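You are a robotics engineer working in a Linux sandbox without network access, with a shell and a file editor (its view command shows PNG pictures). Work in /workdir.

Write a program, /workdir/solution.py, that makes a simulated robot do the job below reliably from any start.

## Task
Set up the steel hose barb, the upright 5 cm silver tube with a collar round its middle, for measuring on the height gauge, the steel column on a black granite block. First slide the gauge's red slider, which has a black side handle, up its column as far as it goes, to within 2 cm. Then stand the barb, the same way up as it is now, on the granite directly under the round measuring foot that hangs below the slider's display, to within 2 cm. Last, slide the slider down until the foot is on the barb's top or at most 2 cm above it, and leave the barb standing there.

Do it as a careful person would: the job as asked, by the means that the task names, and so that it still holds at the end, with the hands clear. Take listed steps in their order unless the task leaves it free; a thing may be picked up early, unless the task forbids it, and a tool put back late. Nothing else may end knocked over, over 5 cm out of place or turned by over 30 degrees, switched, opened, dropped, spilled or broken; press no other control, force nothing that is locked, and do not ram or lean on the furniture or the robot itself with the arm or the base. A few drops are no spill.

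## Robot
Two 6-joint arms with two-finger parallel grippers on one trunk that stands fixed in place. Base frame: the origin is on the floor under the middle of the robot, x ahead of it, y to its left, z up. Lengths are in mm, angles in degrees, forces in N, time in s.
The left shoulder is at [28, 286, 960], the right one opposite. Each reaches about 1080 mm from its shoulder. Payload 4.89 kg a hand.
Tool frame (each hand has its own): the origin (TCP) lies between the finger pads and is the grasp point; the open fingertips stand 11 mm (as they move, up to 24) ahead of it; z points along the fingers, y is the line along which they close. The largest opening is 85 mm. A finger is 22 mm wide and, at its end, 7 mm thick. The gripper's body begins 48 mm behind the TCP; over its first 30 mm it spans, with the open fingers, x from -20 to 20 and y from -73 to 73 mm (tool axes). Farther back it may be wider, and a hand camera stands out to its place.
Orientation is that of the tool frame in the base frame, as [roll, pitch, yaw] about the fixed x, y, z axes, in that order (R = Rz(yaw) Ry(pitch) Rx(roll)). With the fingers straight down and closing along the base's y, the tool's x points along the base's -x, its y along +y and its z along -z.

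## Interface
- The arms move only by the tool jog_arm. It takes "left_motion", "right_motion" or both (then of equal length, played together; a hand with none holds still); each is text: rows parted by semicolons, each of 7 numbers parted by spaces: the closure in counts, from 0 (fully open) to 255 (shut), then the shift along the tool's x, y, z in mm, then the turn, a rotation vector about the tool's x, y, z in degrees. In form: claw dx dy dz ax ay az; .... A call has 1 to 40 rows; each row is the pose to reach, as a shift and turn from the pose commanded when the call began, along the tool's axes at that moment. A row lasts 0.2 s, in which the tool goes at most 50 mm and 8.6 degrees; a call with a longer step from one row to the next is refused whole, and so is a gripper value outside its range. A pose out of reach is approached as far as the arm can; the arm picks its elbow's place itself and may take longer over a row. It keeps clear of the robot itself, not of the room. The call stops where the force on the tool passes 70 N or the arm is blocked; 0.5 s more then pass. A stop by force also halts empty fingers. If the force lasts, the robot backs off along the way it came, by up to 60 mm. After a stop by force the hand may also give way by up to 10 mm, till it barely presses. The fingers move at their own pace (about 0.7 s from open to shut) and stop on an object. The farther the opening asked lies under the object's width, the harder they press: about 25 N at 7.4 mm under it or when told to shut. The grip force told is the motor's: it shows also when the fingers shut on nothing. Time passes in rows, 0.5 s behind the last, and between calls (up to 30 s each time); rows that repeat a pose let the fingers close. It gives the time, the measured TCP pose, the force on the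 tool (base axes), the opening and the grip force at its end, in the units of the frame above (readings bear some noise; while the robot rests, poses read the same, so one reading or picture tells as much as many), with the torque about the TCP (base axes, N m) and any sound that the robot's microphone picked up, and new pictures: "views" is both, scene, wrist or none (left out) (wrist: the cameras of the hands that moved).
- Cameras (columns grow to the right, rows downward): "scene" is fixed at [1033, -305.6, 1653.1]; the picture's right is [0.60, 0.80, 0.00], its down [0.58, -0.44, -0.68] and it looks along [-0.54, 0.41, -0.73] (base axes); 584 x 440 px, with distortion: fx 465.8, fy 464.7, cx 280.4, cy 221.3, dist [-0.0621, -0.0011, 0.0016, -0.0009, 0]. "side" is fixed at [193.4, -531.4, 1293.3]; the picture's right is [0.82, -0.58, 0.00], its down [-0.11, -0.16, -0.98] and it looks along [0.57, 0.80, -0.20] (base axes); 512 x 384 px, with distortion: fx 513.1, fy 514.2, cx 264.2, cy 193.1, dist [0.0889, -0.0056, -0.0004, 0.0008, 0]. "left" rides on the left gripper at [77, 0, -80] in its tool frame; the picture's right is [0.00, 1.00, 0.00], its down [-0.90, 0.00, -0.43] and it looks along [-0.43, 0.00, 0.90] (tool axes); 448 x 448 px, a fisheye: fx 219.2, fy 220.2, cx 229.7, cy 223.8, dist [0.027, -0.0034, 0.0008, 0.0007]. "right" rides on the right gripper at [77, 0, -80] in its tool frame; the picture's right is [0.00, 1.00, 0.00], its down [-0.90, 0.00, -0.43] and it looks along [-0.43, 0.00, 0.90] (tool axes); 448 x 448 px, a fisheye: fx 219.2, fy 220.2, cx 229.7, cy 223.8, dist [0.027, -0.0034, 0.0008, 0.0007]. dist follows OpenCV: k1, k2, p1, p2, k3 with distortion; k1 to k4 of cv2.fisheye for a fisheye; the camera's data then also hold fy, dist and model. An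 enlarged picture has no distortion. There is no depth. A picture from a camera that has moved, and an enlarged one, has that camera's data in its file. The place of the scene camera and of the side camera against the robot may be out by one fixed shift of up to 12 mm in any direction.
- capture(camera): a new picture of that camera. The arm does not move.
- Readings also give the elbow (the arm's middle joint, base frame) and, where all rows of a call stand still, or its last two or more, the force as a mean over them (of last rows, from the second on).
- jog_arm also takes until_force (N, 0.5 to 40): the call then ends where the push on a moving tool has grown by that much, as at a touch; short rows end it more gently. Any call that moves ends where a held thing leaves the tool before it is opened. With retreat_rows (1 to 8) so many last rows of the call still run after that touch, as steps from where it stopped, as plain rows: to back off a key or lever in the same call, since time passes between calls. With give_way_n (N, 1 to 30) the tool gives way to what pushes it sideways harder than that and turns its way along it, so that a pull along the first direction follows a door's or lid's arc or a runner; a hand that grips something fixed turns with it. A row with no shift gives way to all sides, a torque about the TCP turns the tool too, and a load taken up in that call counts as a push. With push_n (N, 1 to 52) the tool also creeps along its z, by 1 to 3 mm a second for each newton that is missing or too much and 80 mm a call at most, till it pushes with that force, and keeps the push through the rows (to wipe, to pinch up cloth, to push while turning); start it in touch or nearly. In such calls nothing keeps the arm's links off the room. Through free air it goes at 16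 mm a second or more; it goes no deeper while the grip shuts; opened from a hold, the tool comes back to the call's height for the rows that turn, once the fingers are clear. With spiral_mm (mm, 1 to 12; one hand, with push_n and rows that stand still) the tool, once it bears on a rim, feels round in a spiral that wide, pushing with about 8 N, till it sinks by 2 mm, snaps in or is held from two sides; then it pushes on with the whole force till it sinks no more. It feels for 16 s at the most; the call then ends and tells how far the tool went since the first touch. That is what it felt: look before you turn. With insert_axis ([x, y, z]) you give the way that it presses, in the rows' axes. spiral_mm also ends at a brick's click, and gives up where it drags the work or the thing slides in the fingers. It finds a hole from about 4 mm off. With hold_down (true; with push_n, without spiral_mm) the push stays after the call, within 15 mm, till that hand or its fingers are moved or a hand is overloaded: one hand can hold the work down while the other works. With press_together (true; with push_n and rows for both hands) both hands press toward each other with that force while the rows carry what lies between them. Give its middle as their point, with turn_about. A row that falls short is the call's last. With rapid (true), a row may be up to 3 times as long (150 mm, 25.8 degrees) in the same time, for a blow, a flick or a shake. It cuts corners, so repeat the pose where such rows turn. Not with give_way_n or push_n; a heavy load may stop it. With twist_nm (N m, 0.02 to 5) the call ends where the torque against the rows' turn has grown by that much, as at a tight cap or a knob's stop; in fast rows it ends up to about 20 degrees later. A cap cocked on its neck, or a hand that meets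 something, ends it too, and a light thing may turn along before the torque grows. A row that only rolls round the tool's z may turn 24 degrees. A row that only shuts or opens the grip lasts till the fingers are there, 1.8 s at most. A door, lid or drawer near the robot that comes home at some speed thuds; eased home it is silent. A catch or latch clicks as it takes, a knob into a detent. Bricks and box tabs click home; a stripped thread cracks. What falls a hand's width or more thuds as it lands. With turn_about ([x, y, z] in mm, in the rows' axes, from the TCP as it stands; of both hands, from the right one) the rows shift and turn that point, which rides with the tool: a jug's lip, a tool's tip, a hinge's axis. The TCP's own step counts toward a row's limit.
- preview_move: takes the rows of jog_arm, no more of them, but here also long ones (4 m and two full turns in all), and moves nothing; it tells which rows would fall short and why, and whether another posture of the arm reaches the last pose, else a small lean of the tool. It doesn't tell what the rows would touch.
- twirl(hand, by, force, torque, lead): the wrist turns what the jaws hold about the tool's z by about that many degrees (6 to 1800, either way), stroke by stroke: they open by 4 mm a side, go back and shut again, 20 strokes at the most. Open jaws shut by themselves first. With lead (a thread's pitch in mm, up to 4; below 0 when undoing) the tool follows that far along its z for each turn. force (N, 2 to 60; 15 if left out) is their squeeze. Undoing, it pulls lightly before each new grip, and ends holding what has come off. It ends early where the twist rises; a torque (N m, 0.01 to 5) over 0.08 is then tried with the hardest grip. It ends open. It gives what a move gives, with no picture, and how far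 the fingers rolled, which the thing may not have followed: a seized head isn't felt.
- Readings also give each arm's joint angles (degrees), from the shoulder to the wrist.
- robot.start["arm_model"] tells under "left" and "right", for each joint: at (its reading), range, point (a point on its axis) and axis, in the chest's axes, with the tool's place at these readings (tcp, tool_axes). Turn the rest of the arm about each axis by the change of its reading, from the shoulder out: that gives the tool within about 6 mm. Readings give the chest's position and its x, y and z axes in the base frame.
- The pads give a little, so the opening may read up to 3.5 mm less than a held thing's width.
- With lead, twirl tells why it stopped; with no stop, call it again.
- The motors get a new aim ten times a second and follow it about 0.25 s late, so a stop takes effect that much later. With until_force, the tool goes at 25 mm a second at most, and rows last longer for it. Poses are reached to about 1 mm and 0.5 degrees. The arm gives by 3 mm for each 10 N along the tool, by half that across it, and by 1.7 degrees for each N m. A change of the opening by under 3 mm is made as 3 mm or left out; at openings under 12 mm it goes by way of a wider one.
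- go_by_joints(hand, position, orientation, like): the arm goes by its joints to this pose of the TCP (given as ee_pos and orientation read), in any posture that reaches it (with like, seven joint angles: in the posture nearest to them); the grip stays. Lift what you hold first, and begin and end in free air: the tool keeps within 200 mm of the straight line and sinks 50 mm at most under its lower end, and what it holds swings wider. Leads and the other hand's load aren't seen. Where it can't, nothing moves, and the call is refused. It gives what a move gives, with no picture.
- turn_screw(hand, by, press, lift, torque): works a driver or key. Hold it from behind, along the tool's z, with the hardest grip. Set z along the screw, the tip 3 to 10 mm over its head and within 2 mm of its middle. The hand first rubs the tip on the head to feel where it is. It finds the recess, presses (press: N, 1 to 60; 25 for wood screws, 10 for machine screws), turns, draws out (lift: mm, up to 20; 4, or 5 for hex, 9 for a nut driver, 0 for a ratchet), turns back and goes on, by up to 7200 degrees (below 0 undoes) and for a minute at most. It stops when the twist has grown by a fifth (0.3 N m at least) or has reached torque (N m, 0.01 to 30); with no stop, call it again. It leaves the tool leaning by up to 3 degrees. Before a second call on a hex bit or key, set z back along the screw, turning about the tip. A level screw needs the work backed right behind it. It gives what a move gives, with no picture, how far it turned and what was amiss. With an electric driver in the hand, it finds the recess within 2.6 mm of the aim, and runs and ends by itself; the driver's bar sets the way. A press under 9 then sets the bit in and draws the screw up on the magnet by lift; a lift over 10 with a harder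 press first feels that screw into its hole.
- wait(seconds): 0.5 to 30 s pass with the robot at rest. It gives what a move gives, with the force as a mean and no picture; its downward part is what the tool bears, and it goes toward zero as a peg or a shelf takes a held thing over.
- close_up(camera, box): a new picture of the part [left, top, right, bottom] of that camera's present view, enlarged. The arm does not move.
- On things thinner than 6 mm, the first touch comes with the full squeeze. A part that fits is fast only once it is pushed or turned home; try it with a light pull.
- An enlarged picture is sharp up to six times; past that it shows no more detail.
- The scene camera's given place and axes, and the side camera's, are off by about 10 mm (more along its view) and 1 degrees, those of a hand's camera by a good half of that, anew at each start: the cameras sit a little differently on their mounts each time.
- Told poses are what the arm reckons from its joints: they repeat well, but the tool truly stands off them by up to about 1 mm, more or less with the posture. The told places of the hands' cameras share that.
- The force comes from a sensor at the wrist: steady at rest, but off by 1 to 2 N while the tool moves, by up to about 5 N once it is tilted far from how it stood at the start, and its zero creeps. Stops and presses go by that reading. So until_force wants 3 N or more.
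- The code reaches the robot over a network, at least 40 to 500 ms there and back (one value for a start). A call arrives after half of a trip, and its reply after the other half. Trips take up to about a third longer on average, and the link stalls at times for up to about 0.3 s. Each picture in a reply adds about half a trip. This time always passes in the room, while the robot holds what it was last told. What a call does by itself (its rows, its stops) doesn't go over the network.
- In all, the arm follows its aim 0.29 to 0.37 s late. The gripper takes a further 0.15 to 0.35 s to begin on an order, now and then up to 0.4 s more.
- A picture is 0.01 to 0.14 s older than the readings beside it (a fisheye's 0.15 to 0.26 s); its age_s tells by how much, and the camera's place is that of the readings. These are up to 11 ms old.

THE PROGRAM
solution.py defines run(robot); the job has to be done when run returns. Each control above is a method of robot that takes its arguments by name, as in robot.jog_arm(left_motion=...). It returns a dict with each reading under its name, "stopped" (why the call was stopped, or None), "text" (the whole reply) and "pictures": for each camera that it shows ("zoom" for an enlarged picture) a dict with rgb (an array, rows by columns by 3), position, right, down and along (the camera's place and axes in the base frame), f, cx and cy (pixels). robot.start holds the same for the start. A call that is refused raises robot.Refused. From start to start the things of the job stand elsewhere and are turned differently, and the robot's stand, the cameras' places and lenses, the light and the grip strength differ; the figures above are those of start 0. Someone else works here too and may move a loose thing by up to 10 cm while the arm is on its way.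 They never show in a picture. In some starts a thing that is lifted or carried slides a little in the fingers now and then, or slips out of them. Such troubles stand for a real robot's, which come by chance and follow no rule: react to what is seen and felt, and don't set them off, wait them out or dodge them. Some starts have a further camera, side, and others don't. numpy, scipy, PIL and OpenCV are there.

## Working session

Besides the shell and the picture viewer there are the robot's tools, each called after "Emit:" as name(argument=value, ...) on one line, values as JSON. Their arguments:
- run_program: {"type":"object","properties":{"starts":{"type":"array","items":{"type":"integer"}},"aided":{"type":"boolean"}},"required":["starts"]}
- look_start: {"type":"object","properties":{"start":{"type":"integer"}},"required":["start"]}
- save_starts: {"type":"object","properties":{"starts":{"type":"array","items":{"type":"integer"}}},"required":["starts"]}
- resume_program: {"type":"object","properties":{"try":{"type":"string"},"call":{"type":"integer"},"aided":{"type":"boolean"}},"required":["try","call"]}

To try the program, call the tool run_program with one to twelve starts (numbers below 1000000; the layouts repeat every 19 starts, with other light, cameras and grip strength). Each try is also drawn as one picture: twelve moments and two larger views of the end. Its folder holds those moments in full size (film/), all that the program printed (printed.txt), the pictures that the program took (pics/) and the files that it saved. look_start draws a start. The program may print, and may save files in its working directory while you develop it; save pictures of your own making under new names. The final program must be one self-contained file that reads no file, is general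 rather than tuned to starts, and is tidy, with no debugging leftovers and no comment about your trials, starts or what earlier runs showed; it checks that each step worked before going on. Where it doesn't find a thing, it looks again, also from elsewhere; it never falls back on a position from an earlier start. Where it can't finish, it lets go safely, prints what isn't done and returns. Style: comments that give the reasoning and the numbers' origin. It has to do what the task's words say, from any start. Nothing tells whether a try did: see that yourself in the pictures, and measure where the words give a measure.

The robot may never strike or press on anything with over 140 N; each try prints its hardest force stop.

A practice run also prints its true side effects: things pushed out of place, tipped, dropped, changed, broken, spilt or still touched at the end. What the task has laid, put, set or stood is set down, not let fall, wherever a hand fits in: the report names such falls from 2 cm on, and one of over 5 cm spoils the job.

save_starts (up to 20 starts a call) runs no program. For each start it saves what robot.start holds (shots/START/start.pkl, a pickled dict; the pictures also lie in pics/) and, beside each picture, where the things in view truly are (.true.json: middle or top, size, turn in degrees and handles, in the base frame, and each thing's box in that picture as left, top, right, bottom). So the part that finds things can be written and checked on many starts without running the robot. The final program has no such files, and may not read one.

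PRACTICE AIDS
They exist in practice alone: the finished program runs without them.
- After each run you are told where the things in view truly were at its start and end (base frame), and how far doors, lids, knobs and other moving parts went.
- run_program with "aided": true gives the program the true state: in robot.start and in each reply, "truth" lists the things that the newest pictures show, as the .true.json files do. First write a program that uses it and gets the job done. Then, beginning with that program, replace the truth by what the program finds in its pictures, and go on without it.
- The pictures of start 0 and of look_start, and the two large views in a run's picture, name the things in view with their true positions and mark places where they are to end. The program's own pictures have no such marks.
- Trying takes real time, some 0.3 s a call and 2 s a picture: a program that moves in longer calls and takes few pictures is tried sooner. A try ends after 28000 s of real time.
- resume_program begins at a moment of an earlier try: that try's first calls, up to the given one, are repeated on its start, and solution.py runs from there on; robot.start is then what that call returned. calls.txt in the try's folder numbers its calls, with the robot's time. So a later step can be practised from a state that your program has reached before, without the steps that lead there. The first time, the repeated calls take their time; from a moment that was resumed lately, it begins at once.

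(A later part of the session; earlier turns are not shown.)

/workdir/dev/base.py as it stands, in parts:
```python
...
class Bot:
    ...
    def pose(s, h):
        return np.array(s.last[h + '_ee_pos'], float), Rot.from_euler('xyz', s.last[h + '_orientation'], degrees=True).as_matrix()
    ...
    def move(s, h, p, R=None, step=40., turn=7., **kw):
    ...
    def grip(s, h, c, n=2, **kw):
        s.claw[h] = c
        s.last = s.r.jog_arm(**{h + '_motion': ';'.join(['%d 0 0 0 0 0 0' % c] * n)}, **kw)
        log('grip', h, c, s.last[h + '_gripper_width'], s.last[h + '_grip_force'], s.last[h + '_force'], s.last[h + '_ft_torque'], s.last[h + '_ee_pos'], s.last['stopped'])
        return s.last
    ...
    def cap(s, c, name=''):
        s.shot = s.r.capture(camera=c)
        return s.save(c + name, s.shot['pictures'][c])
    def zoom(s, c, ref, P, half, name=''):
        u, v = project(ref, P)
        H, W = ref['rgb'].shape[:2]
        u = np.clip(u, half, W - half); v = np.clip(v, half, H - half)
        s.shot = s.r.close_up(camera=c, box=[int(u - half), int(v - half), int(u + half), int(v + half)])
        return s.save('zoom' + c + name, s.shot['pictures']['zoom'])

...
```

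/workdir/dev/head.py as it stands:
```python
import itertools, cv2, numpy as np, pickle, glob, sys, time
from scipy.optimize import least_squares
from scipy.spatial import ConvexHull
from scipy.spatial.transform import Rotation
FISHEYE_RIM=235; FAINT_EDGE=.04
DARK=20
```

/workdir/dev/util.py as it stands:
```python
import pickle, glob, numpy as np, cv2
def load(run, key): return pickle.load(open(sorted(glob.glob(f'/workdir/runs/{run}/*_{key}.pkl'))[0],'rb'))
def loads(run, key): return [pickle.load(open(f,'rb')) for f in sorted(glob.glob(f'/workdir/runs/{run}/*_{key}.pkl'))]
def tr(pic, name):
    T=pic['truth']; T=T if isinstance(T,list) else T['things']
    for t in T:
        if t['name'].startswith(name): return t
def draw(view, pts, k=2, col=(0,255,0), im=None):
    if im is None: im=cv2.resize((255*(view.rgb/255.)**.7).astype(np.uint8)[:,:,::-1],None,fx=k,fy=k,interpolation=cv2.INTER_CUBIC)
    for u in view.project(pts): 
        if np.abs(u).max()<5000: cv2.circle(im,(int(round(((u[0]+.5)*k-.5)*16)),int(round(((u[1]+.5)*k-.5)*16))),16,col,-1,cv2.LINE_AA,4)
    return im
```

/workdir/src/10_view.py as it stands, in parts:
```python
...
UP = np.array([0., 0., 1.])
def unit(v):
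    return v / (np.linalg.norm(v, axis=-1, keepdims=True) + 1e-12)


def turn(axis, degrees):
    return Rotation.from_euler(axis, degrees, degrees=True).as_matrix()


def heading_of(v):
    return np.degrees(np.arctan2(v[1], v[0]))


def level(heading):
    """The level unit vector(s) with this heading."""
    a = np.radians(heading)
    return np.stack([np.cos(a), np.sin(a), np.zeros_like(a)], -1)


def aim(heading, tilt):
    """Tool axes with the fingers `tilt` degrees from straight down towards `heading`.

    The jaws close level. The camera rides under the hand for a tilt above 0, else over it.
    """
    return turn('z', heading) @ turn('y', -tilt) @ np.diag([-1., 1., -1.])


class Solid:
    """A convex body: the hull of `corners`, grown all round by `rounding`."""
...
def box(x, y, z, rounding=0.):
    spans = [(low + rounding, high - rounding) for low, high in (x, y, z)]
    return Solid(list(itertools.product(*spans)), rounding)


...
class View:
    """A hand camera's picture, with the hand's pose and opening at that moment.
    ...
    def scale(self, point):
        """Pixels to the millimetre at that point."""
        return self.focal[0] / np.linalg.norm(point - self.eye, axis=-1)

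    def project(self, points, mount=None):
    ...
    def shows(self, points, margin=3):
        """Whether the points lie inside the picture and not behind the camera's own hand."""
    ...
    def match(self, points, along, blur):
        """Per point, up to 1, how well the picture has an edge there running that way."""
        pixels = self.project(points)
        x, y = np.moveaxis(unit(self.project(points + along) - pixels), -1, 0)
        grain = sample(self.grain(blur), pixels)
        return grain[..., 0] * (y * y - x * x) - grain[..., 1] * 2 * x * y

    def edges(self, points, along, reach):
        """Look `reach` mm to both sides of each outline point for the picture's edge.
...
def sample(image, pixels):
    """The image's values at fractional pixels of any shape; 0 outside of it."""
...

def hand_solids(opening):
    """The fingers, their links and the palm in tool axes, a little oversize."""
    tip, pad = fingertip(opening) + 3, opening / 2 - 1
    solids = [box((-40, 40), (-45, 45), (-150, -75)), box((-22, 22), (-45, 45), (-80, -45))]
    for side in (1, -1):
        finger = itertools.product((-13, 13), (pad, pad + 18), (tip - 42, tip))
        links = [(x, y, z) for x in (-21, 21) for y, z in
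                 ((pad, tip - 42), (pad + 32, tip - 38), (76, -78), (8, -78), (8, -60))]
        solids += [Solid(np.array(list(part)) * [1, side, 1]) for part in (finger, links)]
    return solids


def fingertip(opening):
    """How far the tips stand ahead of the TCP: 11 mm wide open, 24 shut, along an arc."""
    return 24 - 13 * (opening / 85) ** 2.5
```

View /workdir/pics/o.png

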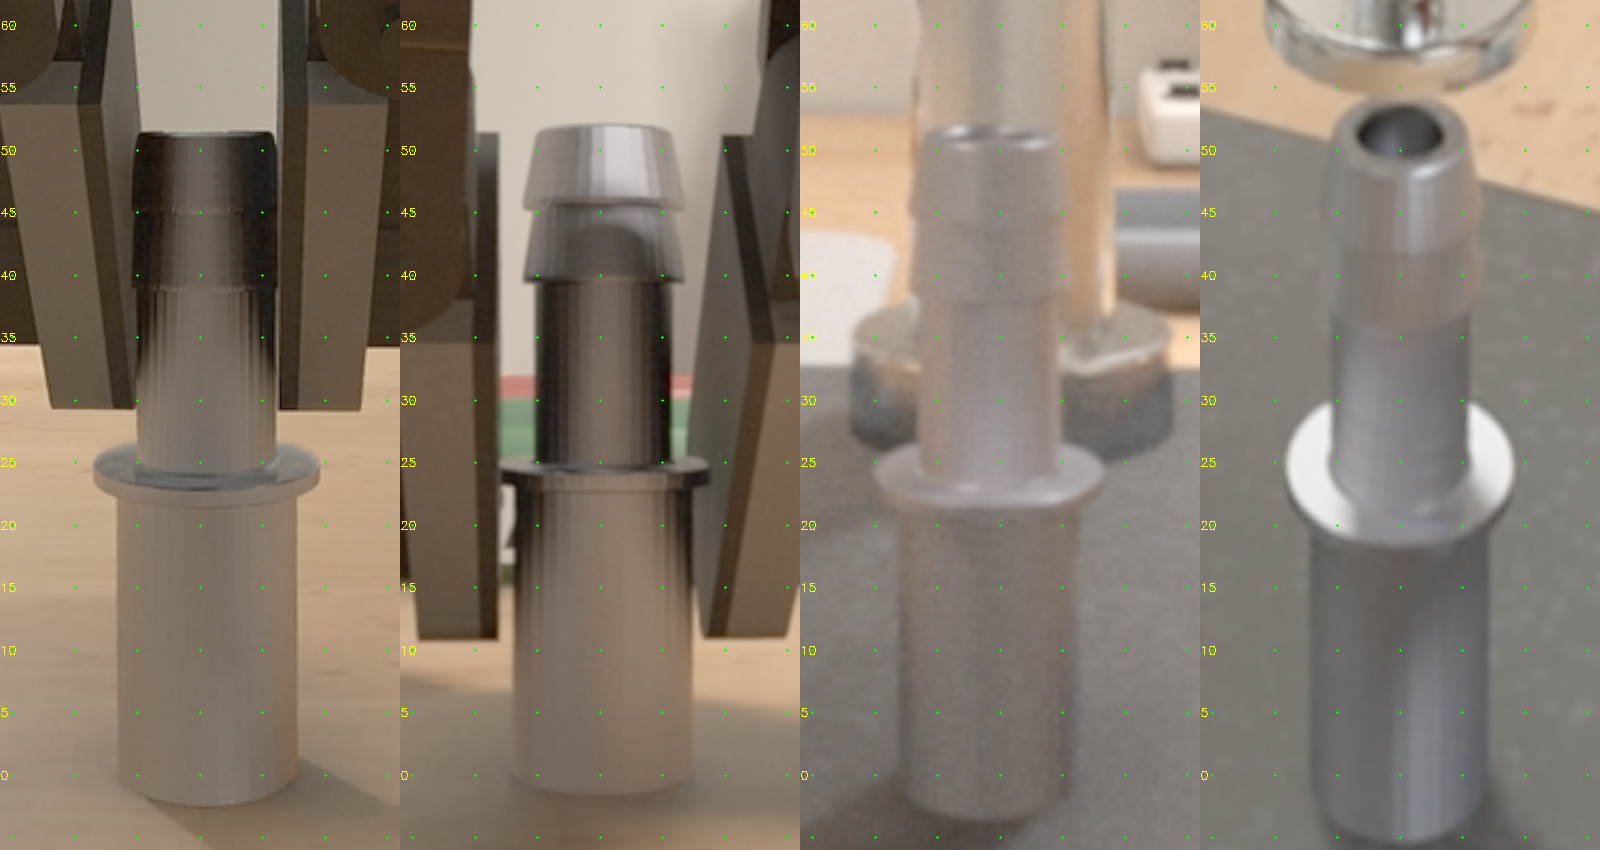

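```bash
cd /workdir; cat > src/20_things.py <<'E'
# ---------------------------------------------------------------- the gauge and the barb

class Gauge:
    """The height gauge. State: origin (3), heading, lift.

    Its own frame has the origin on the granite under the foot, x towards the column and
    z up. The lift is the foot's height over the granite. Sizes are measured from close-ups.
    """

    STAND = [box((-70, 130), (-75, 75), (-GRANITE_HEIGHT, 0), 2),  # granite
             rod((100, 0, 0), (100, 0, 12), 20),  # column's flange
             rod((100, 0, 0), (100, 0, 250), 12)]  # column
    SLIDER = [box((78, 122), (-22, 22), (45, 100), 5),  # red carriage
              box((5, 85), (-10, 10), (60.5, 85), 1),  # red beam
              box((-14, 12), (-35.5, 35.5), (40, 98), 6),  # display
              rod((100, -15, 73), (100, -74, 73), 8),  # handle
              rod((0, 0, 2), (0, 0, 45), 4),  # stem
              rod((0, 0, 0), (0, 0, 3.3), 11)]  # foot

    def __init__(self, state):
        self.state = np.array(state, float)

    origin = property(lambda self: self.state[:3])
    heading = property(lambda self: self.state[3])
    lift = property(lambda self: self.state[4])
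    bench = property(lambda self: self.state[2] - GRANITE_HEIGHT)

    def to_base(self, own):
        return np.asarray(own, float) @ turn('z', self.heading).T + self.origin

    def to_own(self, points):
        return (points - self.origin) @ turn('z', self.heading)

    def parts(self):
        """Each solid, with 1 if it rides on the slider and 0 if not."""
        return [(s, 0) for s in self.STAND] + [(s, 1) for s in self.SLIDER]

    def distance(self, points):
        own = self.to_own(points)
        return np.min([s.distance(own - rides * self.lift * UP) for s, rides in self.parts()], 0)

    def hides(self, eye, points, but=None):
        eye, own = self.to_own(eye), self.to_own(points + unit(eye - points))
        return np.any([s.hides(eye - rides * self.lift * UP, own - rides * self.lift * UP)
                       for s, rides in self.parts() if s is not but], 0)

    def outline(self, view):
        """The visible outline as marks (own x, y, z, rides) and its directions (base frame)."""
        marks, along = [], []
        for solid, rides in self.parts():
            own, way = solid.outline(self.to_own(view.eye) - rides * self.lift * UP, 5.)
            own = np.c_[own, np.full(len(own), rides)]
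            points = self.place(own)
            seen = view.shows(points, 6) & ~self.hides(view.eye, points, but=solid)
            marks.append(own[seen])
            along.append(way[seen] @ turn('z', self.heading).T)
        return np.vstack(marks), np.vstack(along)

    def place(self, marks):
        return self.to_base(marks[:, :3] + marks[:, 3:] * self.lift * UP)


class Barb:
    """The hose barb. State: the middle of its collar (3), heading and lean of its axis.

    The axis runs from the wide lower tube to the ridged top; a lean of 0 is upright.
    """

    # Height over the lower end and radius, measured from close-ups.
    PROFILE = np.array([(0, 7.2), (23.5, 7.2), (23.5, 9), (25, 9), (25, 5.5), (39, 5.5),
                        (39, 6.4), (45, 5.5), (45, 6.4), (BARB_HEIGHT, 5.3)])
    RIMS = [(0, 7.2), (23.5, 9), (25, 9), (BARB_HEIGHT, 5.3), (BARB_HEIGHT, 3.5)]

    def __init__(self, collar, axis):
        self.collar, self.axis = np.array(collar, float), unit(np.array(axis, float))

    foot = property(lambda self: self.collar - COLLAR_HEIGHT * self.axis)
    lean = property(lambda self: np.degrees(np.arccos(np.clip(self.axis[2], -1, 1))))

    @staticmethod
    @functools.cache
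    def template(angle):
        """The edges seen from `angle` degrees off the axis: points and directions.

        Coordinates: across the view, towards the camera, along the axis from the collar.
        """
        points, along = [], []
        for (h0, r0), (h1, r1) in zip(Barb.PROFILE, Barb.PROFILE[1:]):
            for h, side in itertools.product(np.arange(h0 + 1.7, h1 - 1, 2.6), (1, -1)):
                points.append((side * np.interp(h, (h0, h1), (r0, r1)), 0, h))
                along.append((side * (r1 - r0), 0, h1 - h0))
        for (h, r), a in itertools.product(Barb.RIMS, np.arange(15, 360, 30.)):
            points.append(r * level(a) + h * UP)
            along.append(level(a + 90))
        points, along = np.array(points), unit(np.array(along))
        sight = np.array([0, np.sin(np.radians(angle)), np.cos(np.radians(angle))])
        ray = points[:, None] + np.arange(.5, 60, .25)[:, None] * sight
        radius = np.interp(ray[..., 2], *Barb.PROFILE.T, left=0, right=0)
        hidden = (np.hypot(ray[..., 0], ray[..., 1]) < radius - .4).any(1)
        # An edge that runs along the sight line has no direction in the picture.
        seen = ~hidden & (np.abs(along @ sight) < .9)
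        return points[seen] - COLLAR_HEIGHT * UP, along[seen]

    @staticmethod
    def frames(collars, axes, eye):
        """For many barbs, the template's axes (as rows) and its angle in steps of 6 degrees."""
        sight = unit(eye - collars)
        across = unit(np.cross(sight, axes))
        angle = np.degrees(np.arccos(np.clip((sight * axes).sum(-1), -1, 1)))
        return np.stack([across, np.cross(axes, across), axes], -2), 6 * np.round(angle / 6)
E
cat >> src/20_things.py <<'E'
E
echo "import functools; GRANITE_HEIGHT=45; BARB_HEIGHT=51; COLLAR_HEIGHT=24.25" >> dev/head.py; echo ok
```

```text
ok
```

```bash
cd /workdir; python3 - <<'E'
s=open('src/20_things.py').read()
s=s.replace('''    """The hose barb. State: the middle of its collar (3), heading and lean of its axis.

    The axis runs from the wide lower tube to the ridged top; a lean of 0 is upright.''','''    """The hose barb. State: the middle of its collar (3) and its axis (3).

    The axis runs from the wide lower tube to the ridged top.''')
s=s.replace('''    def __init__(self, collar, axis):
        self.collar, self.axis = np.array(collar, float), unit(np.array(axis, float))

''','''    def __init__(self, state):
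        self.state = np.array(state, float)

    collar = property(lambda self: self.state[:3])
    axis = property(lambda self: unit(self.state[3:]))
''')
s+='''
    def outline(self, view):
        """The visible outline as marks (template point, eye) and its directions (base frame)."""
        frame, angle = self.frames(self.collar, self.axis, view.eye)
        own, along = self.template(angle)
        seen = view.shows(self.collar + own @ frame)
        return np.c_[own, np.tile(view.eye, (len(own), 1))][seen], along[seen] @ frame

    def place(self, marks):
        return self.collar + marks[:, :3] @ self.frames(self.collar, self.axis, marks[0, 3:])[0]


def refine(thing, views, reaches, slack, calibrate=False):
    """Fit a Gauge or Barb to the edges in the views, in rounds that look ever less far.

    `slack` is how far each number of its state may be off beforehand. With `calibrate`,
    the camera's mount is fitted along, which takes views with the hand turned differently.
    """
    mount = views[0].mount
    prior = np.r_[thing.state, np.zeros(6) if calibrate else mount]
    firmness = 1 / np.r_[slack, MOUNT_SLACK if calibrate else np.zeros(6)].clip(1e-5) ** 2
    x, kind = np.r_[thing.state, mount], type(thing)
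    for reach in reaches:
        found, trust = [], []
        for view in views:
            marks, along = thing.outline(view)
            if len(marks) >= 8:
                points = thing.place(marks)
                pixels, normals, weights = view.edges(points, along, reach)
                found.append((view, marks, pixels, normals / view.scale(points)[:, None]))
                # The points of one view share its errors: all of them together count like
                # 30 readings, each good to 0.2 mm and half a pixel.
                trust.append(weights * 30 / len(marks) / (.2 + .5 / view.scale(points)) ** 2)
        if not found:
            break

        def misfit(x):
            return np.concatenate([((v.project(kind(x[:-6]).place(m), x[-6:]) - p) * n).sum(1)
                                   for v, m, p, n in found])

        slopes = np.stack([misfit(x + d) - misfit(x - d) for d in np.eye(len(x)) * .01], 1) / .02
        for _ in range(4):
            off = misfit(x)
            weighted = slopes.T * np.concatenate(trust) / (1 + (2.5 * off / reach) ** 2) ** 2
            x = x - np.linalg.solve(weighted @ slopes + np.diag(firmness),
                                    weighted @ off + firmness * (x - prior))
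        thing = kind(x[:-6])
        if calibrate:
            mount[:] = x[-6:]
    return thing


def agreement(thing, view, blur):
    """How well the thing's outline lies on the picture's edges, give or take `blur` mm."""
    marks, along = thing.outline(view)
    if len(marks) < 20:
        return 0.
    points = thing.place(marks)
    return view.match(points, along, blur * np.median(view.scale(points))).mean()


def spot_gauge(views):
    """The gauge's likeliest rough poses: a red carriage and beam over a dark block."""
    def reading(maps, points):
        """The mean over the views that show each point, and whether any does."""
        shown = [v.shows(points) for v in views]
        total = sum(sample(m, v.project(points)) * s for v, m, s in zip(views, maps, shown))
        return total / np.maximum(sum(shown), 1), np.any(shown, 0)

    reds, darks = [], []
    for view in views:
        r, g, b = np.moveaxis(cv2.GaussianBlur(view.rgb, (0, 0), 1).astype(np.float32) + 5, 2, 0)
        # Wood has a red 1.4 times its green, the slider's paint over 2 times.
        reds.append(np.clip((r / np.maximum(g, b) - 1.65) / .3, 0, 1))
        # The bench fills the brightest part of these views; granite is under half as bright.
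        darks.append(np.clip((.6 - r / np.percentile(r, 90)) / .2, 0, 1))

    carriages = grid(SEARCH_X, SEARCH_Y, 12, BENCH_GUESS + np.arange(100, 290, 15))
    redness = np.mean([reading(reds, carriages + dz * UP)[0] for dz in (-15, 0, 15)], 0)
    carriages = carriages[np.argsort(-redness)[:300]]

    beam = np.array([(x, 0, 0) for x in (0, -30, -45, -60)], float)
    top = grid((-160, 21), (-64, 65), 32, [0])
    rim = np.array([(x, y, 0) for x in (-185, -120, -70, -20, 45) for y in (-90, -35, 35, 90)
                    if abs(y) > 75 or not -170 < x < 30], float)
    poses = []
    for heading in range(-180, 180, 6):
        axes = turn('z', heading).T
        floor = carriages * [1, 1, 0] + (BENCH_GUESS + GRANITE_HEIGHT) * UP
        red, _ = reading(reds, carriages[:, None] + beam @ axes)
        dark, _ = reading(darks, floor[:, None] + top @ axes)
        # On the camera's side the block's flank covers the rim at the height of its top.
        around = np.minimum(*(np.where(*reading(darks, floor[:, None] + rim @ axes - dz * UP)[::-1], 1)
                              for dz in (0, GRANITE_HEIGHT)))
        score = red.mean(1) + dark.mean(1) - around.mean(1)
        lift = np.clip(carriages[:, 2] - floor[:, 2] - HANDLE[2], 0, TRAVEL)
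        poses.append(np.c_[floor - 100 * level(heading), np.full(len(lift), heading), lift, score])
    poses = np.vstack(poses)
    return [Gauge(p[:5]) for p in best_apart(poses[:, :5] * [1, 1, 1, 1, .5], poses[:, 5], 30, 4, poses)]


def grid(xs, ys, step, heights):
    return np.stack(np.meshgrid(np.arange(*xs, step), np.arange(*ys, step), heights),
                    -1).reshape(-1, 3).astype(float)


def best_apart(keys, scores, gap, count, items):
    """Up to `count` of the items, best first, whose keys lie at least `gap` apart."""
    chosen, scores = [], scores.copy()
    while len(chosen) < count and np.isfinite(scores).any():
        best = scores.argmax()
        chosen.append(items[best])
        scores[np.linalg.norm(keys - keys[best], axis=1) < gap] = -np.inf
    return chosen


def scan_barb(view, collars, axes, blur):
    """The outline match of a barb at each of many poses, give or take `blur` mm."""
    frames, angles = Barb.frames(collars, axes, view.eye)
    blur = blur * np.median(view.scale(collars))
    scores = np.zeros(len(collars))
    for angle in np.unique(angles):
        own, along = Barb.template(angle)
        rows = np.flatnonzero(angles == angle)
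        # Every seventh point is enough to rule out most places.
        for stride in (7, 1):
            for chunk in np.array_split(rows, len(rows) // 5000 + 1):
                scores[chunk] = view.match(collars[chunk, None] + own[::stride] @ frames[chunk],
                                           along[::stride] @ frames[chunk], blur).mean(1)
            rows = rows[scores[rows] > .2]
    return scores
'''
open('src/20_things.py','w').write(s)
E
cat >> dev/head.py <<'E'
MOUNT_SLACK=np.array([5,5,5,.4,.4,.4]); SEARCH_X=(400,1000); SEARCH_Y=(-650,650); BENCH_GUESS=860; HANDLE=np.array([100,-57,73.]); TRAVEL=140
E
cat > dev/t_gauge.py <<'E'
for f in ('dev/head.py','src/10_view.py','src/20_things.py','dev/util.py'): exec(open('/workdir/'+f).read())
M=pickle.load(open('/workdir/dev/mounts.pkl','rb'))
np.set_printoptions(precision=2,suppress=True,linewidth=150)
for s in range(1,11):
    r=f'005_start{s}'; m=np.zeros(6); V=lambda p:View(p,m,*p['tool'],p['opening'])
    st=pickle.load(open(f'/workdir/shots/{s}/start.pkl','rb'))
    v0=View(st['pictures']['right'],m,np.array(st['right_ee_pos']),Rotation.from_euler('xyz',st['right_orientation'],degrees=True).as_matrix(),85)
    p=load(r,'rightsurvey'); goal=np.array(tr(p,'granite')['top']); t=np.r_[goal,0,13.9]; sv=V(p)
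    t0=time.time(); c=spot_gauge([sv]); t1=time.time()
    g=[refine(k,[sv],(30,20,12,6,4),(30,30,30,10,30)) for k in c]; q=[agreement(k,sv,1.5) for k in g]
    print(s,'coarse',c[0].state-t,np.array(q),'%.1f %.1f'%(t1-t0,time.time()-t1)); g=g[np.argmax(q)]; print('    ',g.state-t)
    vs=[sv,V(load(r,'zoomrightg1')),V(load(r,'zoomrightg2'))]
    g=refine(g,vs,(25,18,12,8,5,3,2),(30,30,30,10,30),True)
    print('    ',g.state-t,m-M[r],np.array([agreement(g,v,.7) for v in vs]))
E
python3 dev/t_gauge.py
```

```text
1 coarse [-7.45 -9.55  0.   -6.   13.1 ] [0.77 0.77 0.07 0.45] 1.7 0.4
     [0.39 2.2  2.61 0.07 0.02]
     [ 0.83 -0.1   2.43 -0.16  0.24] [-0.63  2.28 -2.04  0.01 -0.03  0.14] [0.63 0.85 0.9 ]
2 coarse [ -5.45 -21.55   0.    -6.    13.1 ] [0.75 0.75 0.08 0.13] 1.7 0.4
     [ 4.58 -5.93 -3.96  0.63  0.44]
     [ 0.11  0.13 -1.59  0.14  0.09] [-0.88 -1.48  0.31 -0.04  0.13 -0.13] [0.74 0.82 0.87]
3 coarse [-17.45  -9.55   0.    -6.    13.1 ] [ 0.79  0.79 -0.01  0.15] 1.7 0.4
     [-1.39  3.81 -1.41 -0.97  0.83]
     [-0.85 -0.9   0.53 -0.21 -0.  ] [ 2.15  1.2  -1.71  0.25 -0.35  0.1 ] [0.79 0.84 0.89]
4 coarse [ -8.  -10.    0.    0.   13.1] [ 0.75  0.23 -0.01  0.73] 1.7 0.4
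     [-1.86  2.82  0.35  0.02  1.58]
     [-0.13  0.59 -0.29 -0.12  0.06] [ 0.74 -0.14  0.33  0.01 -0.09 -0.06] [0.74 0.84 0.89]
5 coarse [-19.45 -18.45   0.     6.    13.1 ] [0.78 0.12 0.1  0.78] 1.7 0.4
     [  5.53   2.97 -12.37   0.15   1.14]
     [-2.07  1.59 -6.78  0.32  0.03] [ 0.82 -5.38  3.85  0.03  0.23 -0.23] [0.78 0.85 0.89]
6 coarse [ 6.55  2.45  0.   -6.   13.1 ] [ 0.78  0.16 -0.01  0.78] 1.6 0.4
     [ 0.49  0.39  7.96 -0.56 -0.07]
     [ 1.5  -1.06  2.52 -0.26 -0.06] [-0.79  1.9  -2.8   0.03 -0.2   0.16] [0.78 0.84 0.88]
7 coarse [-19.45 -16.45   0.     6.    13.1 ] [0.78 0.19 0.4  0.07] 1.6 0.4
     [ 2.68 -5.43 -6.65 -0.04  1.33]
     [-1.17  0.3   0.4   0.16  0.27] [ 1.19  1.53 -0.22  0.17 -0.05 -0.08] [0.79 0.83 0.87]
8 coarse [ 130.    68.6    0.  -120.    -1.9] [0.08 0.15 0.13 0.05] 1.7 0.4
     [  88.24  -16.96   -6.99 -153.19   46.12]
     [  87.73   -9.28  -16.97 -150.43   60.06] [ 3.89  5.5  -7.65 -0.77  0.24 -0.18] [ 0.13 -0.02 -0.02]
9 coarse [-5.45 12.45  0.   -6.   13.1 ] [0.73 0.16 0.15 0.01] 1.7 0.4
     [-3.06 11.03  7.15  0.12  1.03]
     [ 2.3   0.58  2.63 -0.02  0.3 ] [-3.51  2.24 -0.9  -0.15  0.27  0.01] [0.73 0.8  0.86]
10 coarse [-27.81   2.79   0.   -12.    28.1 ] [0.77 0.77 0.13 0.29] 1.6 0.4
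     [-10.79   4.33   4.15  -0.28   0.57]
     [-0.03 -0.77 -0.35 -0.18  0.12] [ 0.67 -0.33 -1.18  0.05 -0.24  0.1 ] [0.78 0.84 0.88]
```

```bash
cd /workdir; cat > dev/t_barb.py <<'E'
for f in ('dev/head.py','src/10_view.py','src/20_things.py','dev/util.py'): exec(open('/workdir/'+f).read())
M=pickle.load(open('/workdir/dev/mounts.pkl','rb'))
np.set_printoptions(precision=2,suppress=True,linewidth=150)
def scan(v,pts,blur):
    pts=pts[v.shows(pts,10)]
    sc=scan_barb(v,pts,np.tile(UP,(len(pts),1)),blur)
    return pts,sc
for s in range(1,11):
    r=f'005_start{s}'; m=M[r]; V=lambda p:View(p,m,*p['tool'],p['opening'])
    p=load(r,'rightsurvey'); t=np.array(tr(p,'steel hose')['centre']); t[2]=884.25
    out=[]
    for name,pics,step,blur in (('fish',[p],2,1),('tiles',loads(r,'zoomrighttile'),1.5,.7)):
        t0=time.time(); R=[scan(V(q),grid((450,1150),(-600,500),step,[884.25]),blur) for q in pics]
        pts=np.vstack([a for a,b in R]); sc=np.concatenate([b for a,b in R]); d=np.linalg.norm(pts-t,axis=1)
        out.append('%s true %.2f false %.2f at %s (%.1fs)'%(name,sc[d<8].max(),sc[d>25].max(),pts[d>25][sc[d>25].argmax()][:2],time.time()-t0))
    for key in ('zoomrightb1','zoomrightb2'):
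        v=V(load(r,key)); pts,sc=scan(v,grid((t[0]-40,t[0]+40),(t[1]-40,t[1]+40),1,[884.25]),.5)
        b=refine(Barb([*pts[sc.argmax()],0,0,1]),[v],(2,1.2,.8),(10,10,2,0,0,0))
        out.append('%.2f %.2f %s'%(sc.max(),agreement(b,v,.3),b.collar-t))
    print(s,*out,sep=' | ')
E
python3 dev/t_barb.py
```

```text
1 | fish true 0.46 false 0.47 at [460. 174.] (1.1s) | tiles true 0.64 false 0.34 at [1131.  492.] (1.8s) | 0.78 0.83 [-0.67  0.28  0.94] | 0.69 0.71 [0.41 0.97 0.45]
2 | fish true 0.38 false 0.46 at [452. 256.] (1.5s) | tiles true 0.57 false 0.35 at [748.5 201. ] (2.7s) | 0.75 0.79 [-0.77 -0.42  0.84] | 0.39 0.42 [ 1.35 -0.7   0.38]
3 | fish true 0.58 false 0.43 at [452. 234.] (1.4s) | tiles true 0.62 false 0.40 at [1132.5  426. ] (1.8s) | 0.80 0.82 [ 0.26 -0.36  0.59] | 0.66 0.67 [ 0.44 -0.47  0.12]
4 | fish true 0.48 false 0.46 at [456. 188.] (1.0s) | tiles true 0.68 false 0.43 at [600.  -85.5] (1.7s) | 0.82 0.84 [-1.41 -0.34  0.42] | 0.64 0.65 [-0.5  -0.48  0.14]
5 | fish true 0.54 false 0.48 at [452. 182.] (1.0s) | tiles true 0.56 false 0.36 at [1137.   499.5] (1.8s) | 0.77 0.81 [-0.08  0.61  0.81] | 0.66 0.68 [-0.24  0.58  0.8 ]
6 | fish true 0.54 false 0.45 at [450. 224.] (1.0s) | tiles true 0.71 false 0.38 at [1140.   424.5] (1.7s) | 0.81 0.81 [-0.34  0.22  1.19] | 0.73 0.73 [ 1.21 -0.17  0.44]
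7 | fish true 0.52 false 0.47 at [472. 232.] (1.0s) | tiles true 0.56 false 0.34 at [1137.  447.] (1.7s) | 0.76 0.79 [-2.82 -0.23  1.14] | 0.64 0.66 [-2.12 -0.47  0.67]
8 | fish true 0.54 false 0.46 at [452. 154.] (1.0s) | tiles true 0.63 false 0.35 at [780. -96.] (1.7s) | 0.78 0.81 [1.14 0.25 0.56] | 0.70 0.74 [1.02 0.41 0.43]
9 | fish true 0.39 false 0.46 at [456. 260.] (1.2s) | tiles true 0.55 false 0.38 at [879.  -6.] (1.8s) | 0.78 0.80 [-1.36  1.19  0.86] | 0.62 0.60 [-0.56  0.91  0.3 ]
10 | fish true 0.53 false 0.45 at [458. 212.] (0.9s) | tiles true 0.71 false 0.34 at [774. 135.] (1.7s) | 0.83 0.85 [ 1.15 -0.06  1.2 ] | 0.70 0.73 [0.97 0.02 0.66]
```

```bash
cd /workdir; cat dev/base.py > solution.py; cat >> solution.py <<'E'

def run(robot):
    b = Bot(robot)
    b.move('left', [560,330,1080], aim(-90,60))
    b.move('right', [560,-60,1060], aim(0,35)); b.grip('right',0,4)
    def shots(n):
        p = b.cap('left',n); z = b.zoom('left', p, b.pose('right')[0]-70*b.pose('right')[1][:,2], 100, n)
        pickle.dump((z,b.last,robot.start['arm_model']),open(n+'.dat','wb'))
        pickle.dump((p,b.last,robot.start['arm_model']),open(n+'_wide.dat','wb'))
    shots('a')
    b.move('right', [560,-60,1060], aim(90,0)); b.grip('right',135,4)
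    shots('b')
    b.grip('right',0,4)
    shots('c')
E
cat > dev/t_hand.py <<'E'
for f in ('dev/head.py','src/10_view.py','src/20_things.py','dev/util.py'): exec(open('/workdir/'+f).read())
R=sorted(glob.glob('/workdir/runs/*_start0'))[-1]; ims=[]
for n in 'abc':
    z,last,am=pickle.load(open(f'{R}/{n}.dat','rb')); v=View(z,np.zeros(6),*z['tool'],85)
    p=np.array(last['right_ee_pos']); A=Rotation.from_euler('xyz',last['right_orientation'],degrees=True).as_matrix()
    S=hand_solids(last['right_gripper_width'])+[box((62,110),(-18,18),(-115,-72))]
    pts=np.vstack([s.outline((v.eye-p)@A,4)[0] for s in S])@A.T+p
    ims.append(cv2.resize(draw(v,pts),(600,600),interpolation=cv2.INTER_AREA)[::-1,::-1])
cv2.imwrite('/workdir/pics/o.png',np.hstack(ims))
E
```

```text
(no output)
```

Emit:
run_program(starts=[0], aided=true)

```text
start 0: the program ran to its end; ended at 19 s after 12 calls; force stops 0; side effects: none; picture: runs/007_start0/film.png
truly, at the start (base frame, mm): slider of the height gauge middle [729.0, 148.0, 989.0], slid to 13.9 (shut 140.0, open 0.0); steel hose barb middle [844.0, -36.0, 886.0], turned -175.0 degrees; granite under the gauge's foot top [680.0, 150.0, 905.0], turned -90.0 degrees; on key of the height gauge middle [664.0, 150.0, 973.0], slid to -0.0 (shut 0.0, open 2.0)
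truly, at the end (base frame, mm): slider of the height gauge middle [729.0, 148.0, 989.0], slid to 13.9 (shut 140.0, open 0.0); steel hose barb middle [844.0, -36.0, 886.0], turned -175.0 degrees; granite under the gauge's foot top [680.0, 150.0, 905.0], turned -90.0 degrees; on key of the height gauge middle [664.0, 150.0, 973.0], slid to -0.0 (shut 0.0, open 2.0); height gauge middle [710.0, 150.0, 1007.0], turned -90.0 degrees; sponge middle [750.0, 530.0, 876.0]; parts scale tare button middle [839.0, 210.0, 879.0], slid to -0.0 (shut 0.0, open 2.0); bronze bush middle [883.0, -90.0, 865.0], turned -90.0 degrees; steel lock nut middle [886.0, -62.0, 862.0], turned -179.0 degrees; bronze bush middle [871.0, 425.0, 869.0], turned -136.0 degrees; blue plastic cradle middle [894.0, -116.0, 864.0], turned -113.0 degrees; white flanged bearing middle [909.0, -71.0, 864.0], turned -90.0 degrees; threaded brass nipple middle [877.0, 470.0, 873.0], turned 46.0 degrees; bronze bush middle [875.0, 495.0, 869.0], turned -99.0 degrees; threaded brass nipple middle [921.0, -127.0, 869.0], turned 178.0 degrees; white plastic roller middle [924.0, -97.0, 865.0], turned -68.0 degrees
truly, parts that move: slider of the height gauge slides from 140 (shut) to 0 (open) mm: 13.9 at the start, 13.9 to 13.9 on the way, 13.9 at the end; on key of the height gauge slides from 0 (shut) to 2 (open) mm: -0 at the start, -0 to -0 on the way, -0 at the end; parts scale tare button slides from 0 (shut) to 2 (open) mm: -0 at the start, -0 to -0 on the way, -0 at the end
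```

```bash
cd /workdir; python3 dev/t_hand.py
```

```text
(no output)
```

View /workdir/pics/o.png

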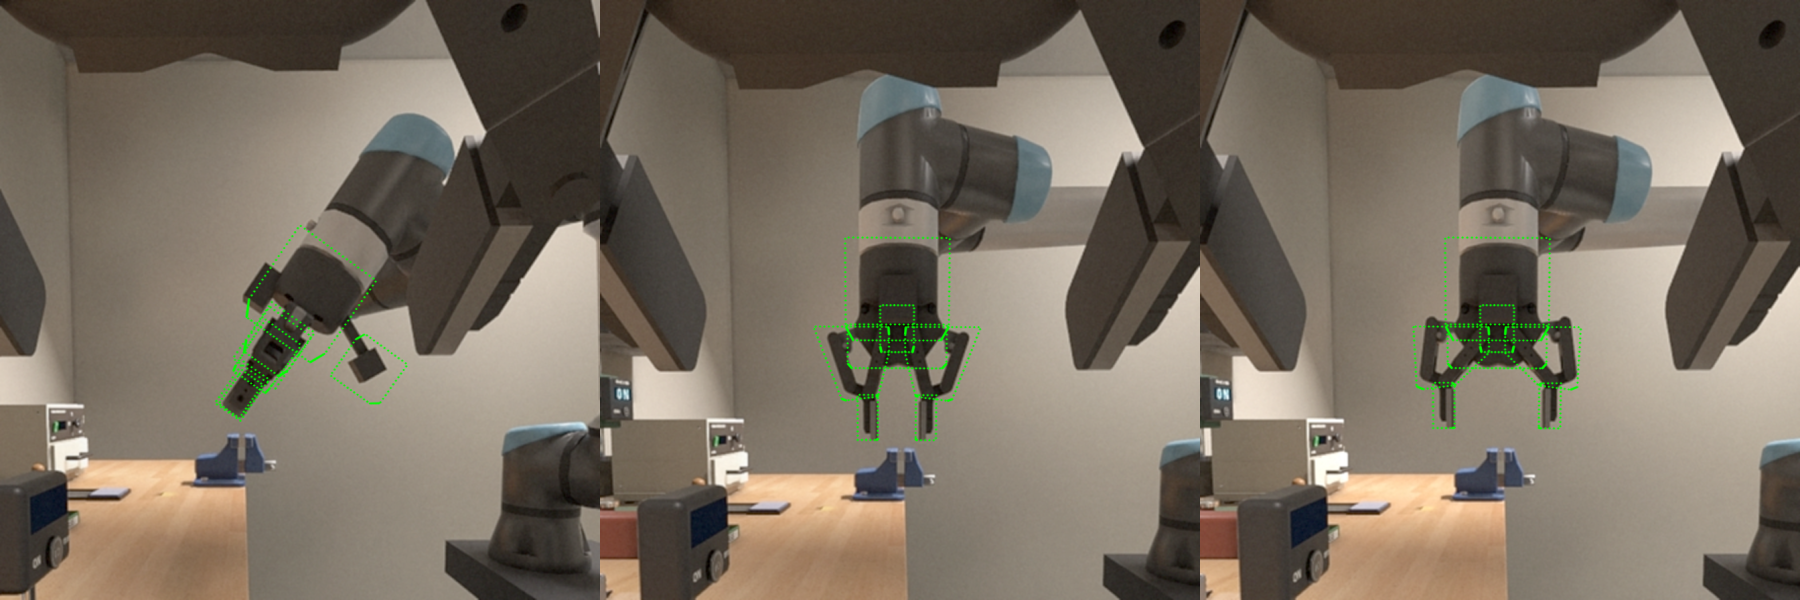

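```bash
cd /workdir; cat > src/00_head.py <<'E'
"""Set up the hose barb for measuring on the height gauge.

The right hand does all the work and its camera all the measuring: outlines of the gauge and
of the barb are fitted to the edges in its pictures. The fit of the gauge from several sides
also calibrates that camera. Lengths are in mm, angles in degrees, forces in N.

A pose of the hand is (x, y, z, heading, tilt) throughout; see aim().
"""

import functools
import itertools

import cv2
import numpy as np
from scipy.spatial import ConvexHull
from scipy.spatial.transform import Rotation

# The gauge and the barb, measured from close-ups.
GRANITE_HEIGHT = 45.
TRAVEL = 140.  # the foot's height over the granite with the slider at its upper stop
HANDLE = np.array([100., -57., 73.])  # where to hold the handle: gauge frame, slider right down
HANDLE_WIDTH = 16.
BARB_HEIGHT = 51.
COLLAR_HEIGHT = 24.25
COLLAR_WIDTH = 18.

FOOT_GAP = 8.  # the task allows 0 to 20 mm between foot and barb
PLACE_TOLERANCE = 6.  # the task allows 20 mm, but the foot's radius is only 11

# Where to begin looking: a bench of usual height, as far as the right arm reaches over it.
BENCH_GUESS = 860.
SEARCH_X, SEARCH_Y = (400, 1000), (-650, 650)

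MOUNT_SLACK = np.array([6, 6, 6, .5, .5, .5])  # the hand camera's stated error, mm and degrees
CAMERA = np.array([77., 0., -80.])  # its stated place in tool axes
FISHEYE_RIM = 235  # pixels from the middle to where its round picture ends
FAINT_EDGE = .04  # relative change of brightness per pixel: about that of the wood's grain
DARK = 20  # added to brightness before dividing by it, so that noise in the dark stays small


class Trouble(Exception):
    """A step went wrong; the message says how."""


E
python3 - <<'E'
s=open('src/10_view.py').read()
old=s[s.index("def hand_solids"):s.index("def fingertip")]
new='''def hand_solids(opening):
    """Palm, fingers and links in tool axes, 1 to 3 mm larger than pictures of the hand show."""
    tip, pad = fingertip(opening) + 2, opening / 2 - 1
    solids = [box((-53, 40), (-42, 42), (-150, -72), 12), box((-22, 22), (-45, 45), (-80, -45))]
    for side in (1, -1):
        finger = [(x, y, z) for x in (-12, 12) for y, z in
                  ((pad, tip), (pad + 10, tip), (pad + 16, tip - 14), (pad + 16, tip - 42),
                   (pad, tip - 42))]
        links = [(x, y, z) for x in (-21, 21) for y, z in
                 ((pad, tip - 42), (pad + 28, tip - 38), (62 + opening / 7, -85), (8, -85), (8, -60))]
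        solids += [Solid(np.array(part) * [1, side, 1]) for part in (finger, links)]
    return solids


'''
s=s.replace(old,new)
open('src/10_view.py','w').write(s)
E
cat > src/30_arm.py <<'E'
# ---------------------------------------------------------------- the arm

def steps_between(waypoints, shift, rotation):
    """The poses along straight legs, at most `shift` mm and `rotation` degrees apart."""
    poses = []
    for a, b in zip(waypoints, waypoints[1:]):
        count = int(max(np.linalg.norm(b[:3] - a[:3]) / shift,
                        np.linalg.norm(b[3:] - a[3:]) / rotation)) + 1
        poses += list(np.linspace(a, b, count + 1)[1:])
    return poses


def pose_with(own, point, heading, tilt):
    """The pose that brings the point `own` (tool axes) to `point`."""
    return np.r_[point - aim(heading, tilt) @ own, heading, tilt]


def backed_off(pose, distance):
    return pose_with(distance * UP, pose[:3], *pose[3:])


def raised(pose, height):
    return pose + np.r_[height * UP, 0, 0]


@functools.cache
def hand_points(opening):
    """Points that fill the hand and its camera (tool axes), closer than any part is thin."""
    solids = hand_solids(opening) + [box((35, 100), (-16, 16), (-112, -73))]
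    points = grid((-55, 101), (-77, 78), 7, np.arange(-150, 27, 7))
    inside = np.min([s.distance(points) for s in solids], 0) <= 0
    return np.vstack([points[inside]] + [s.corners for s in solids])


class Arm:
    """One arm: its moves, its camera, and a model of it to try moves on beforehand."""

    def __init__(self, robot, side):
        self.robot, self.side, self.reading = robot, side, robot.start
        self.claw = round(255 * (1 - self.opening / 85))
        self.mount = np.zeros(6)
        self.first_picture = robot.start['pictures'][side]
        self.first_tcp, self.first_axes = self.tcp, self.axes
        model = robot.start['arm_model'][side]
        chest, chest_axes = (np.array(robot.start['chest ' + k]) for k in ('position', 'axes'))
        self.driven = [i for i, axis in enumerate(model['axis']) if any(axis)]
        self.rest = np.array(model['at'])[self.driven]
        self.limits = np.array(model['range'])[self.driven]
        self.joint_points = np.array(model['point'])[self.driven] @ chest_axes + chest
        self.joint_axes = np.array(model['axis'])[self.driven] @ chest_axes
        self.rest_tcp = np.array(model['tcp']) @ chest_axes + chest
        self.rest_axes = (np.array(model['tool_axes']) @ chest_axes).T

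    tcp = property(lambda self: np.array(self.reading[self.side + '_ee_pos'], float))
    axes = property(lambda self: turn('xyz', self.reading[self.side + '_orientation']))
    opening = property(lambda self: self.reading[self.side + '_gripper_width'])
    joints = property(lambda self: np.array(self.reading[self.side + '_joint angles'])[self.driven])

    @property
    def pose(self):
        heading = heading_of(self.axes[:, 1]) - 90
        # The last joint turns against the heading, so it tells which full turn this is.
        heading += 360 * round((self.joints[0] - self.joints[5] - heading) / 360)
        fingers = self.axes[:, 2]
        return np.r_[self.tcp, heading, np.degrees(np.arctan2(fingers @ level(heading), -fingers[2]))]

    def jog(self, rows, **options):
        motion = ';'.join('%d %.2f %.2f %.2f %.3f %.3f %.3f' % (self.claw, *row) for row in rows)
        self.reading = self.robot.jog_arm(**{self.side + '_motion': motion}, **options)
        return self.reading['stopped']

    def follow(self, waypoints, speed=200., until_force=None):
        """Go through the waypoints at `speed` mm/s. Gives the reason if the move was stopped."""
        # A row lasts 0.2 s and may turn 8.6 degrees; 24 such rows stay under half a turn.
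        poses = steps_between([self.pose, *waypoints], speed / 5, min(speed / 20, 7.))
        options = {'until_force': until_force} if until_force else {}
        for first in range(0, len(poses), 24):
            rows = [np.r_[(p[:3] - self.tcp) @ self.axes,
                          Rotation.from_matrix(self.axes.T @ aim(*p[3:])).as_rotvec(degrees=True)]
                    for p in poses[first:first + 24]]
            # Two still rows at the end let the arm come to rest before a picture is taken.
            stopped = self.jog(rows + rows[-1:] * 2 * (first + 24 >= len(poses)), **options)
            if stopped:
                return stopped
        return None

    def move(self, waypoints, speed=200., until_force=None):
        """As follow(), for a move that has to arrive."""
        stopped = self.follow(waypoints, speed, until_force)
        if stopped or np.linalg.norm(self.tcp - waypoints[-1][:3]) > 6:
            raise Trouble('a move fell short (%s)' % (stopped or 'out of reach'))

    def grip(self, opening):
        """Drive the fingers to this opening; 0 squeezes whatever is between them."""
        self.claw = round(255 * (1 - opening / 85))
        self.jog(np.zeros((3, 6)))

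    def view(self, picture):
        return View(picture, self.mount, self.tcp, self.axes, self.opening)

    def look(self):
        return self.view(self.robot.capture(camera=self.side)['pictures'][self.side])

    def zoom(self, point, radius):
        """A close-up of what lies within `radius` of the point."""
        # The camera rides on the hand, so the first picture's data tell where to cut.
        first = View(self.first_picture, self.mount, self.first_tcp, self.first_axes, 85)
        point = self.first_axes @ self.axes.T @ (point - self.tcp) + self.first_tcp
        size = np.array(first.rgb.shape[1::-1])
        half = np.clip(radius * first.scale(point), size[0] / 12, size[0] / 3)  # sharp up to 6 times
        middle = np.clip(first.project(point), half, size - half)
        cut = np.r_[middle - half, middle + half].astype(int).tolist()
        return self.view(self.robot.close_up(camera=self.side, box=cut)['pictures']['zoom'])

    def chain(self, joints):
        """The joints' points and axes, and the tool's place and axes, at these joint angles."""
        rotation, shift, points, axes = np.eye(3), np.zeros(3), [], []
        for point, axis, angle in zip(self.joint_points, self.joint_axes, joints - self.rest):
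            points.append(rotation @ point + shift)
            axes.append(rotation @ axis)
            step = cv2.Rodrigues(axes[-1] * np.radians(angle))[0]
            rotation, shift = step @ rotation, step @ (shift - points[-1]) + points[-1]
        return np.array(points), np.array(axes), rotation @ self.rest_tcp + shift, rotation @ self.rest_axes

    def solve(self, pose, joints):
        """The joint angles near the given ones that reach the pose, or None."""
        for _ in range(8):
            points, axes, tcp, tool = self.chain(joints)
            error = np.r_[pose[:3] - tcp, Rotation.from_matrix(aim(*pose[3:]) @ tool.T).as_rotvec()]
            if np.abs(error * [1, 1, 1, 200, 200, 200]).max() < .5:
                # Keep 6 degrees off the limits; the elbow's limit is the stretched arm.
                within = (joints > self.limits[:, 0] + 6) & (joints < self.limits[:, 1] - 6)
                return joints if within.all() else None
            change = np.linalg.lstsq(np.c_[np.cross(axes, tcp - points), axes].T, error, rcond=None)[0]
            joints = joints + np.degrees(change).clip(-15, 15)
        return None

    def clears(self, waypoints, gauge, opening, load=None):
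        """Whether the arm can follow the waypoints, clear of the gauge and the bench.

        `load` holds points of a carried thing, in tool axes.
        """
        hand = hand_points(5 * round(opening / 5))
        hand = hand if load is None else np.vstack([hand, load])
        joints = self.joints
        for pose in steps_between([self.pose, *waypoints], 15, 6):
            joints = self.solve(pose, joints)
            if joints is None:
                return False
            points, _, tcp, tool = self.chain(joints)
            # From the elbow to the flange the links are 45 mm in radius, and the joints'
            # caps stand 60 mm off this line. The last bend lies 100 mm behind the flange.
            bends = [*points[2:5], points[5] - 100 * tool[:, 2], points[5]]
            links = np.vstack([np.linspace(a, b, 8) for a, b in zip(bends, bends[1:])])
            room = np.r_[gauge.distance(links) - 65, links[:, 2] - gauge.bench - 100]
            body = hand @ aim(*pose[3:]).T + pose[:3]
            # The hand's model is oversize, so at the fingertips it may dip into the bench.
            if room.min() < 0 or body[:, 2].min() < gauge.bench - 3 or gauge.distance(body).min() < 0:
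                return False
        return True


E
cat > src/40_job.py <<'E'
# ---------------------------------------------------------------- the job

E
echo
```

```text
(no output)
```

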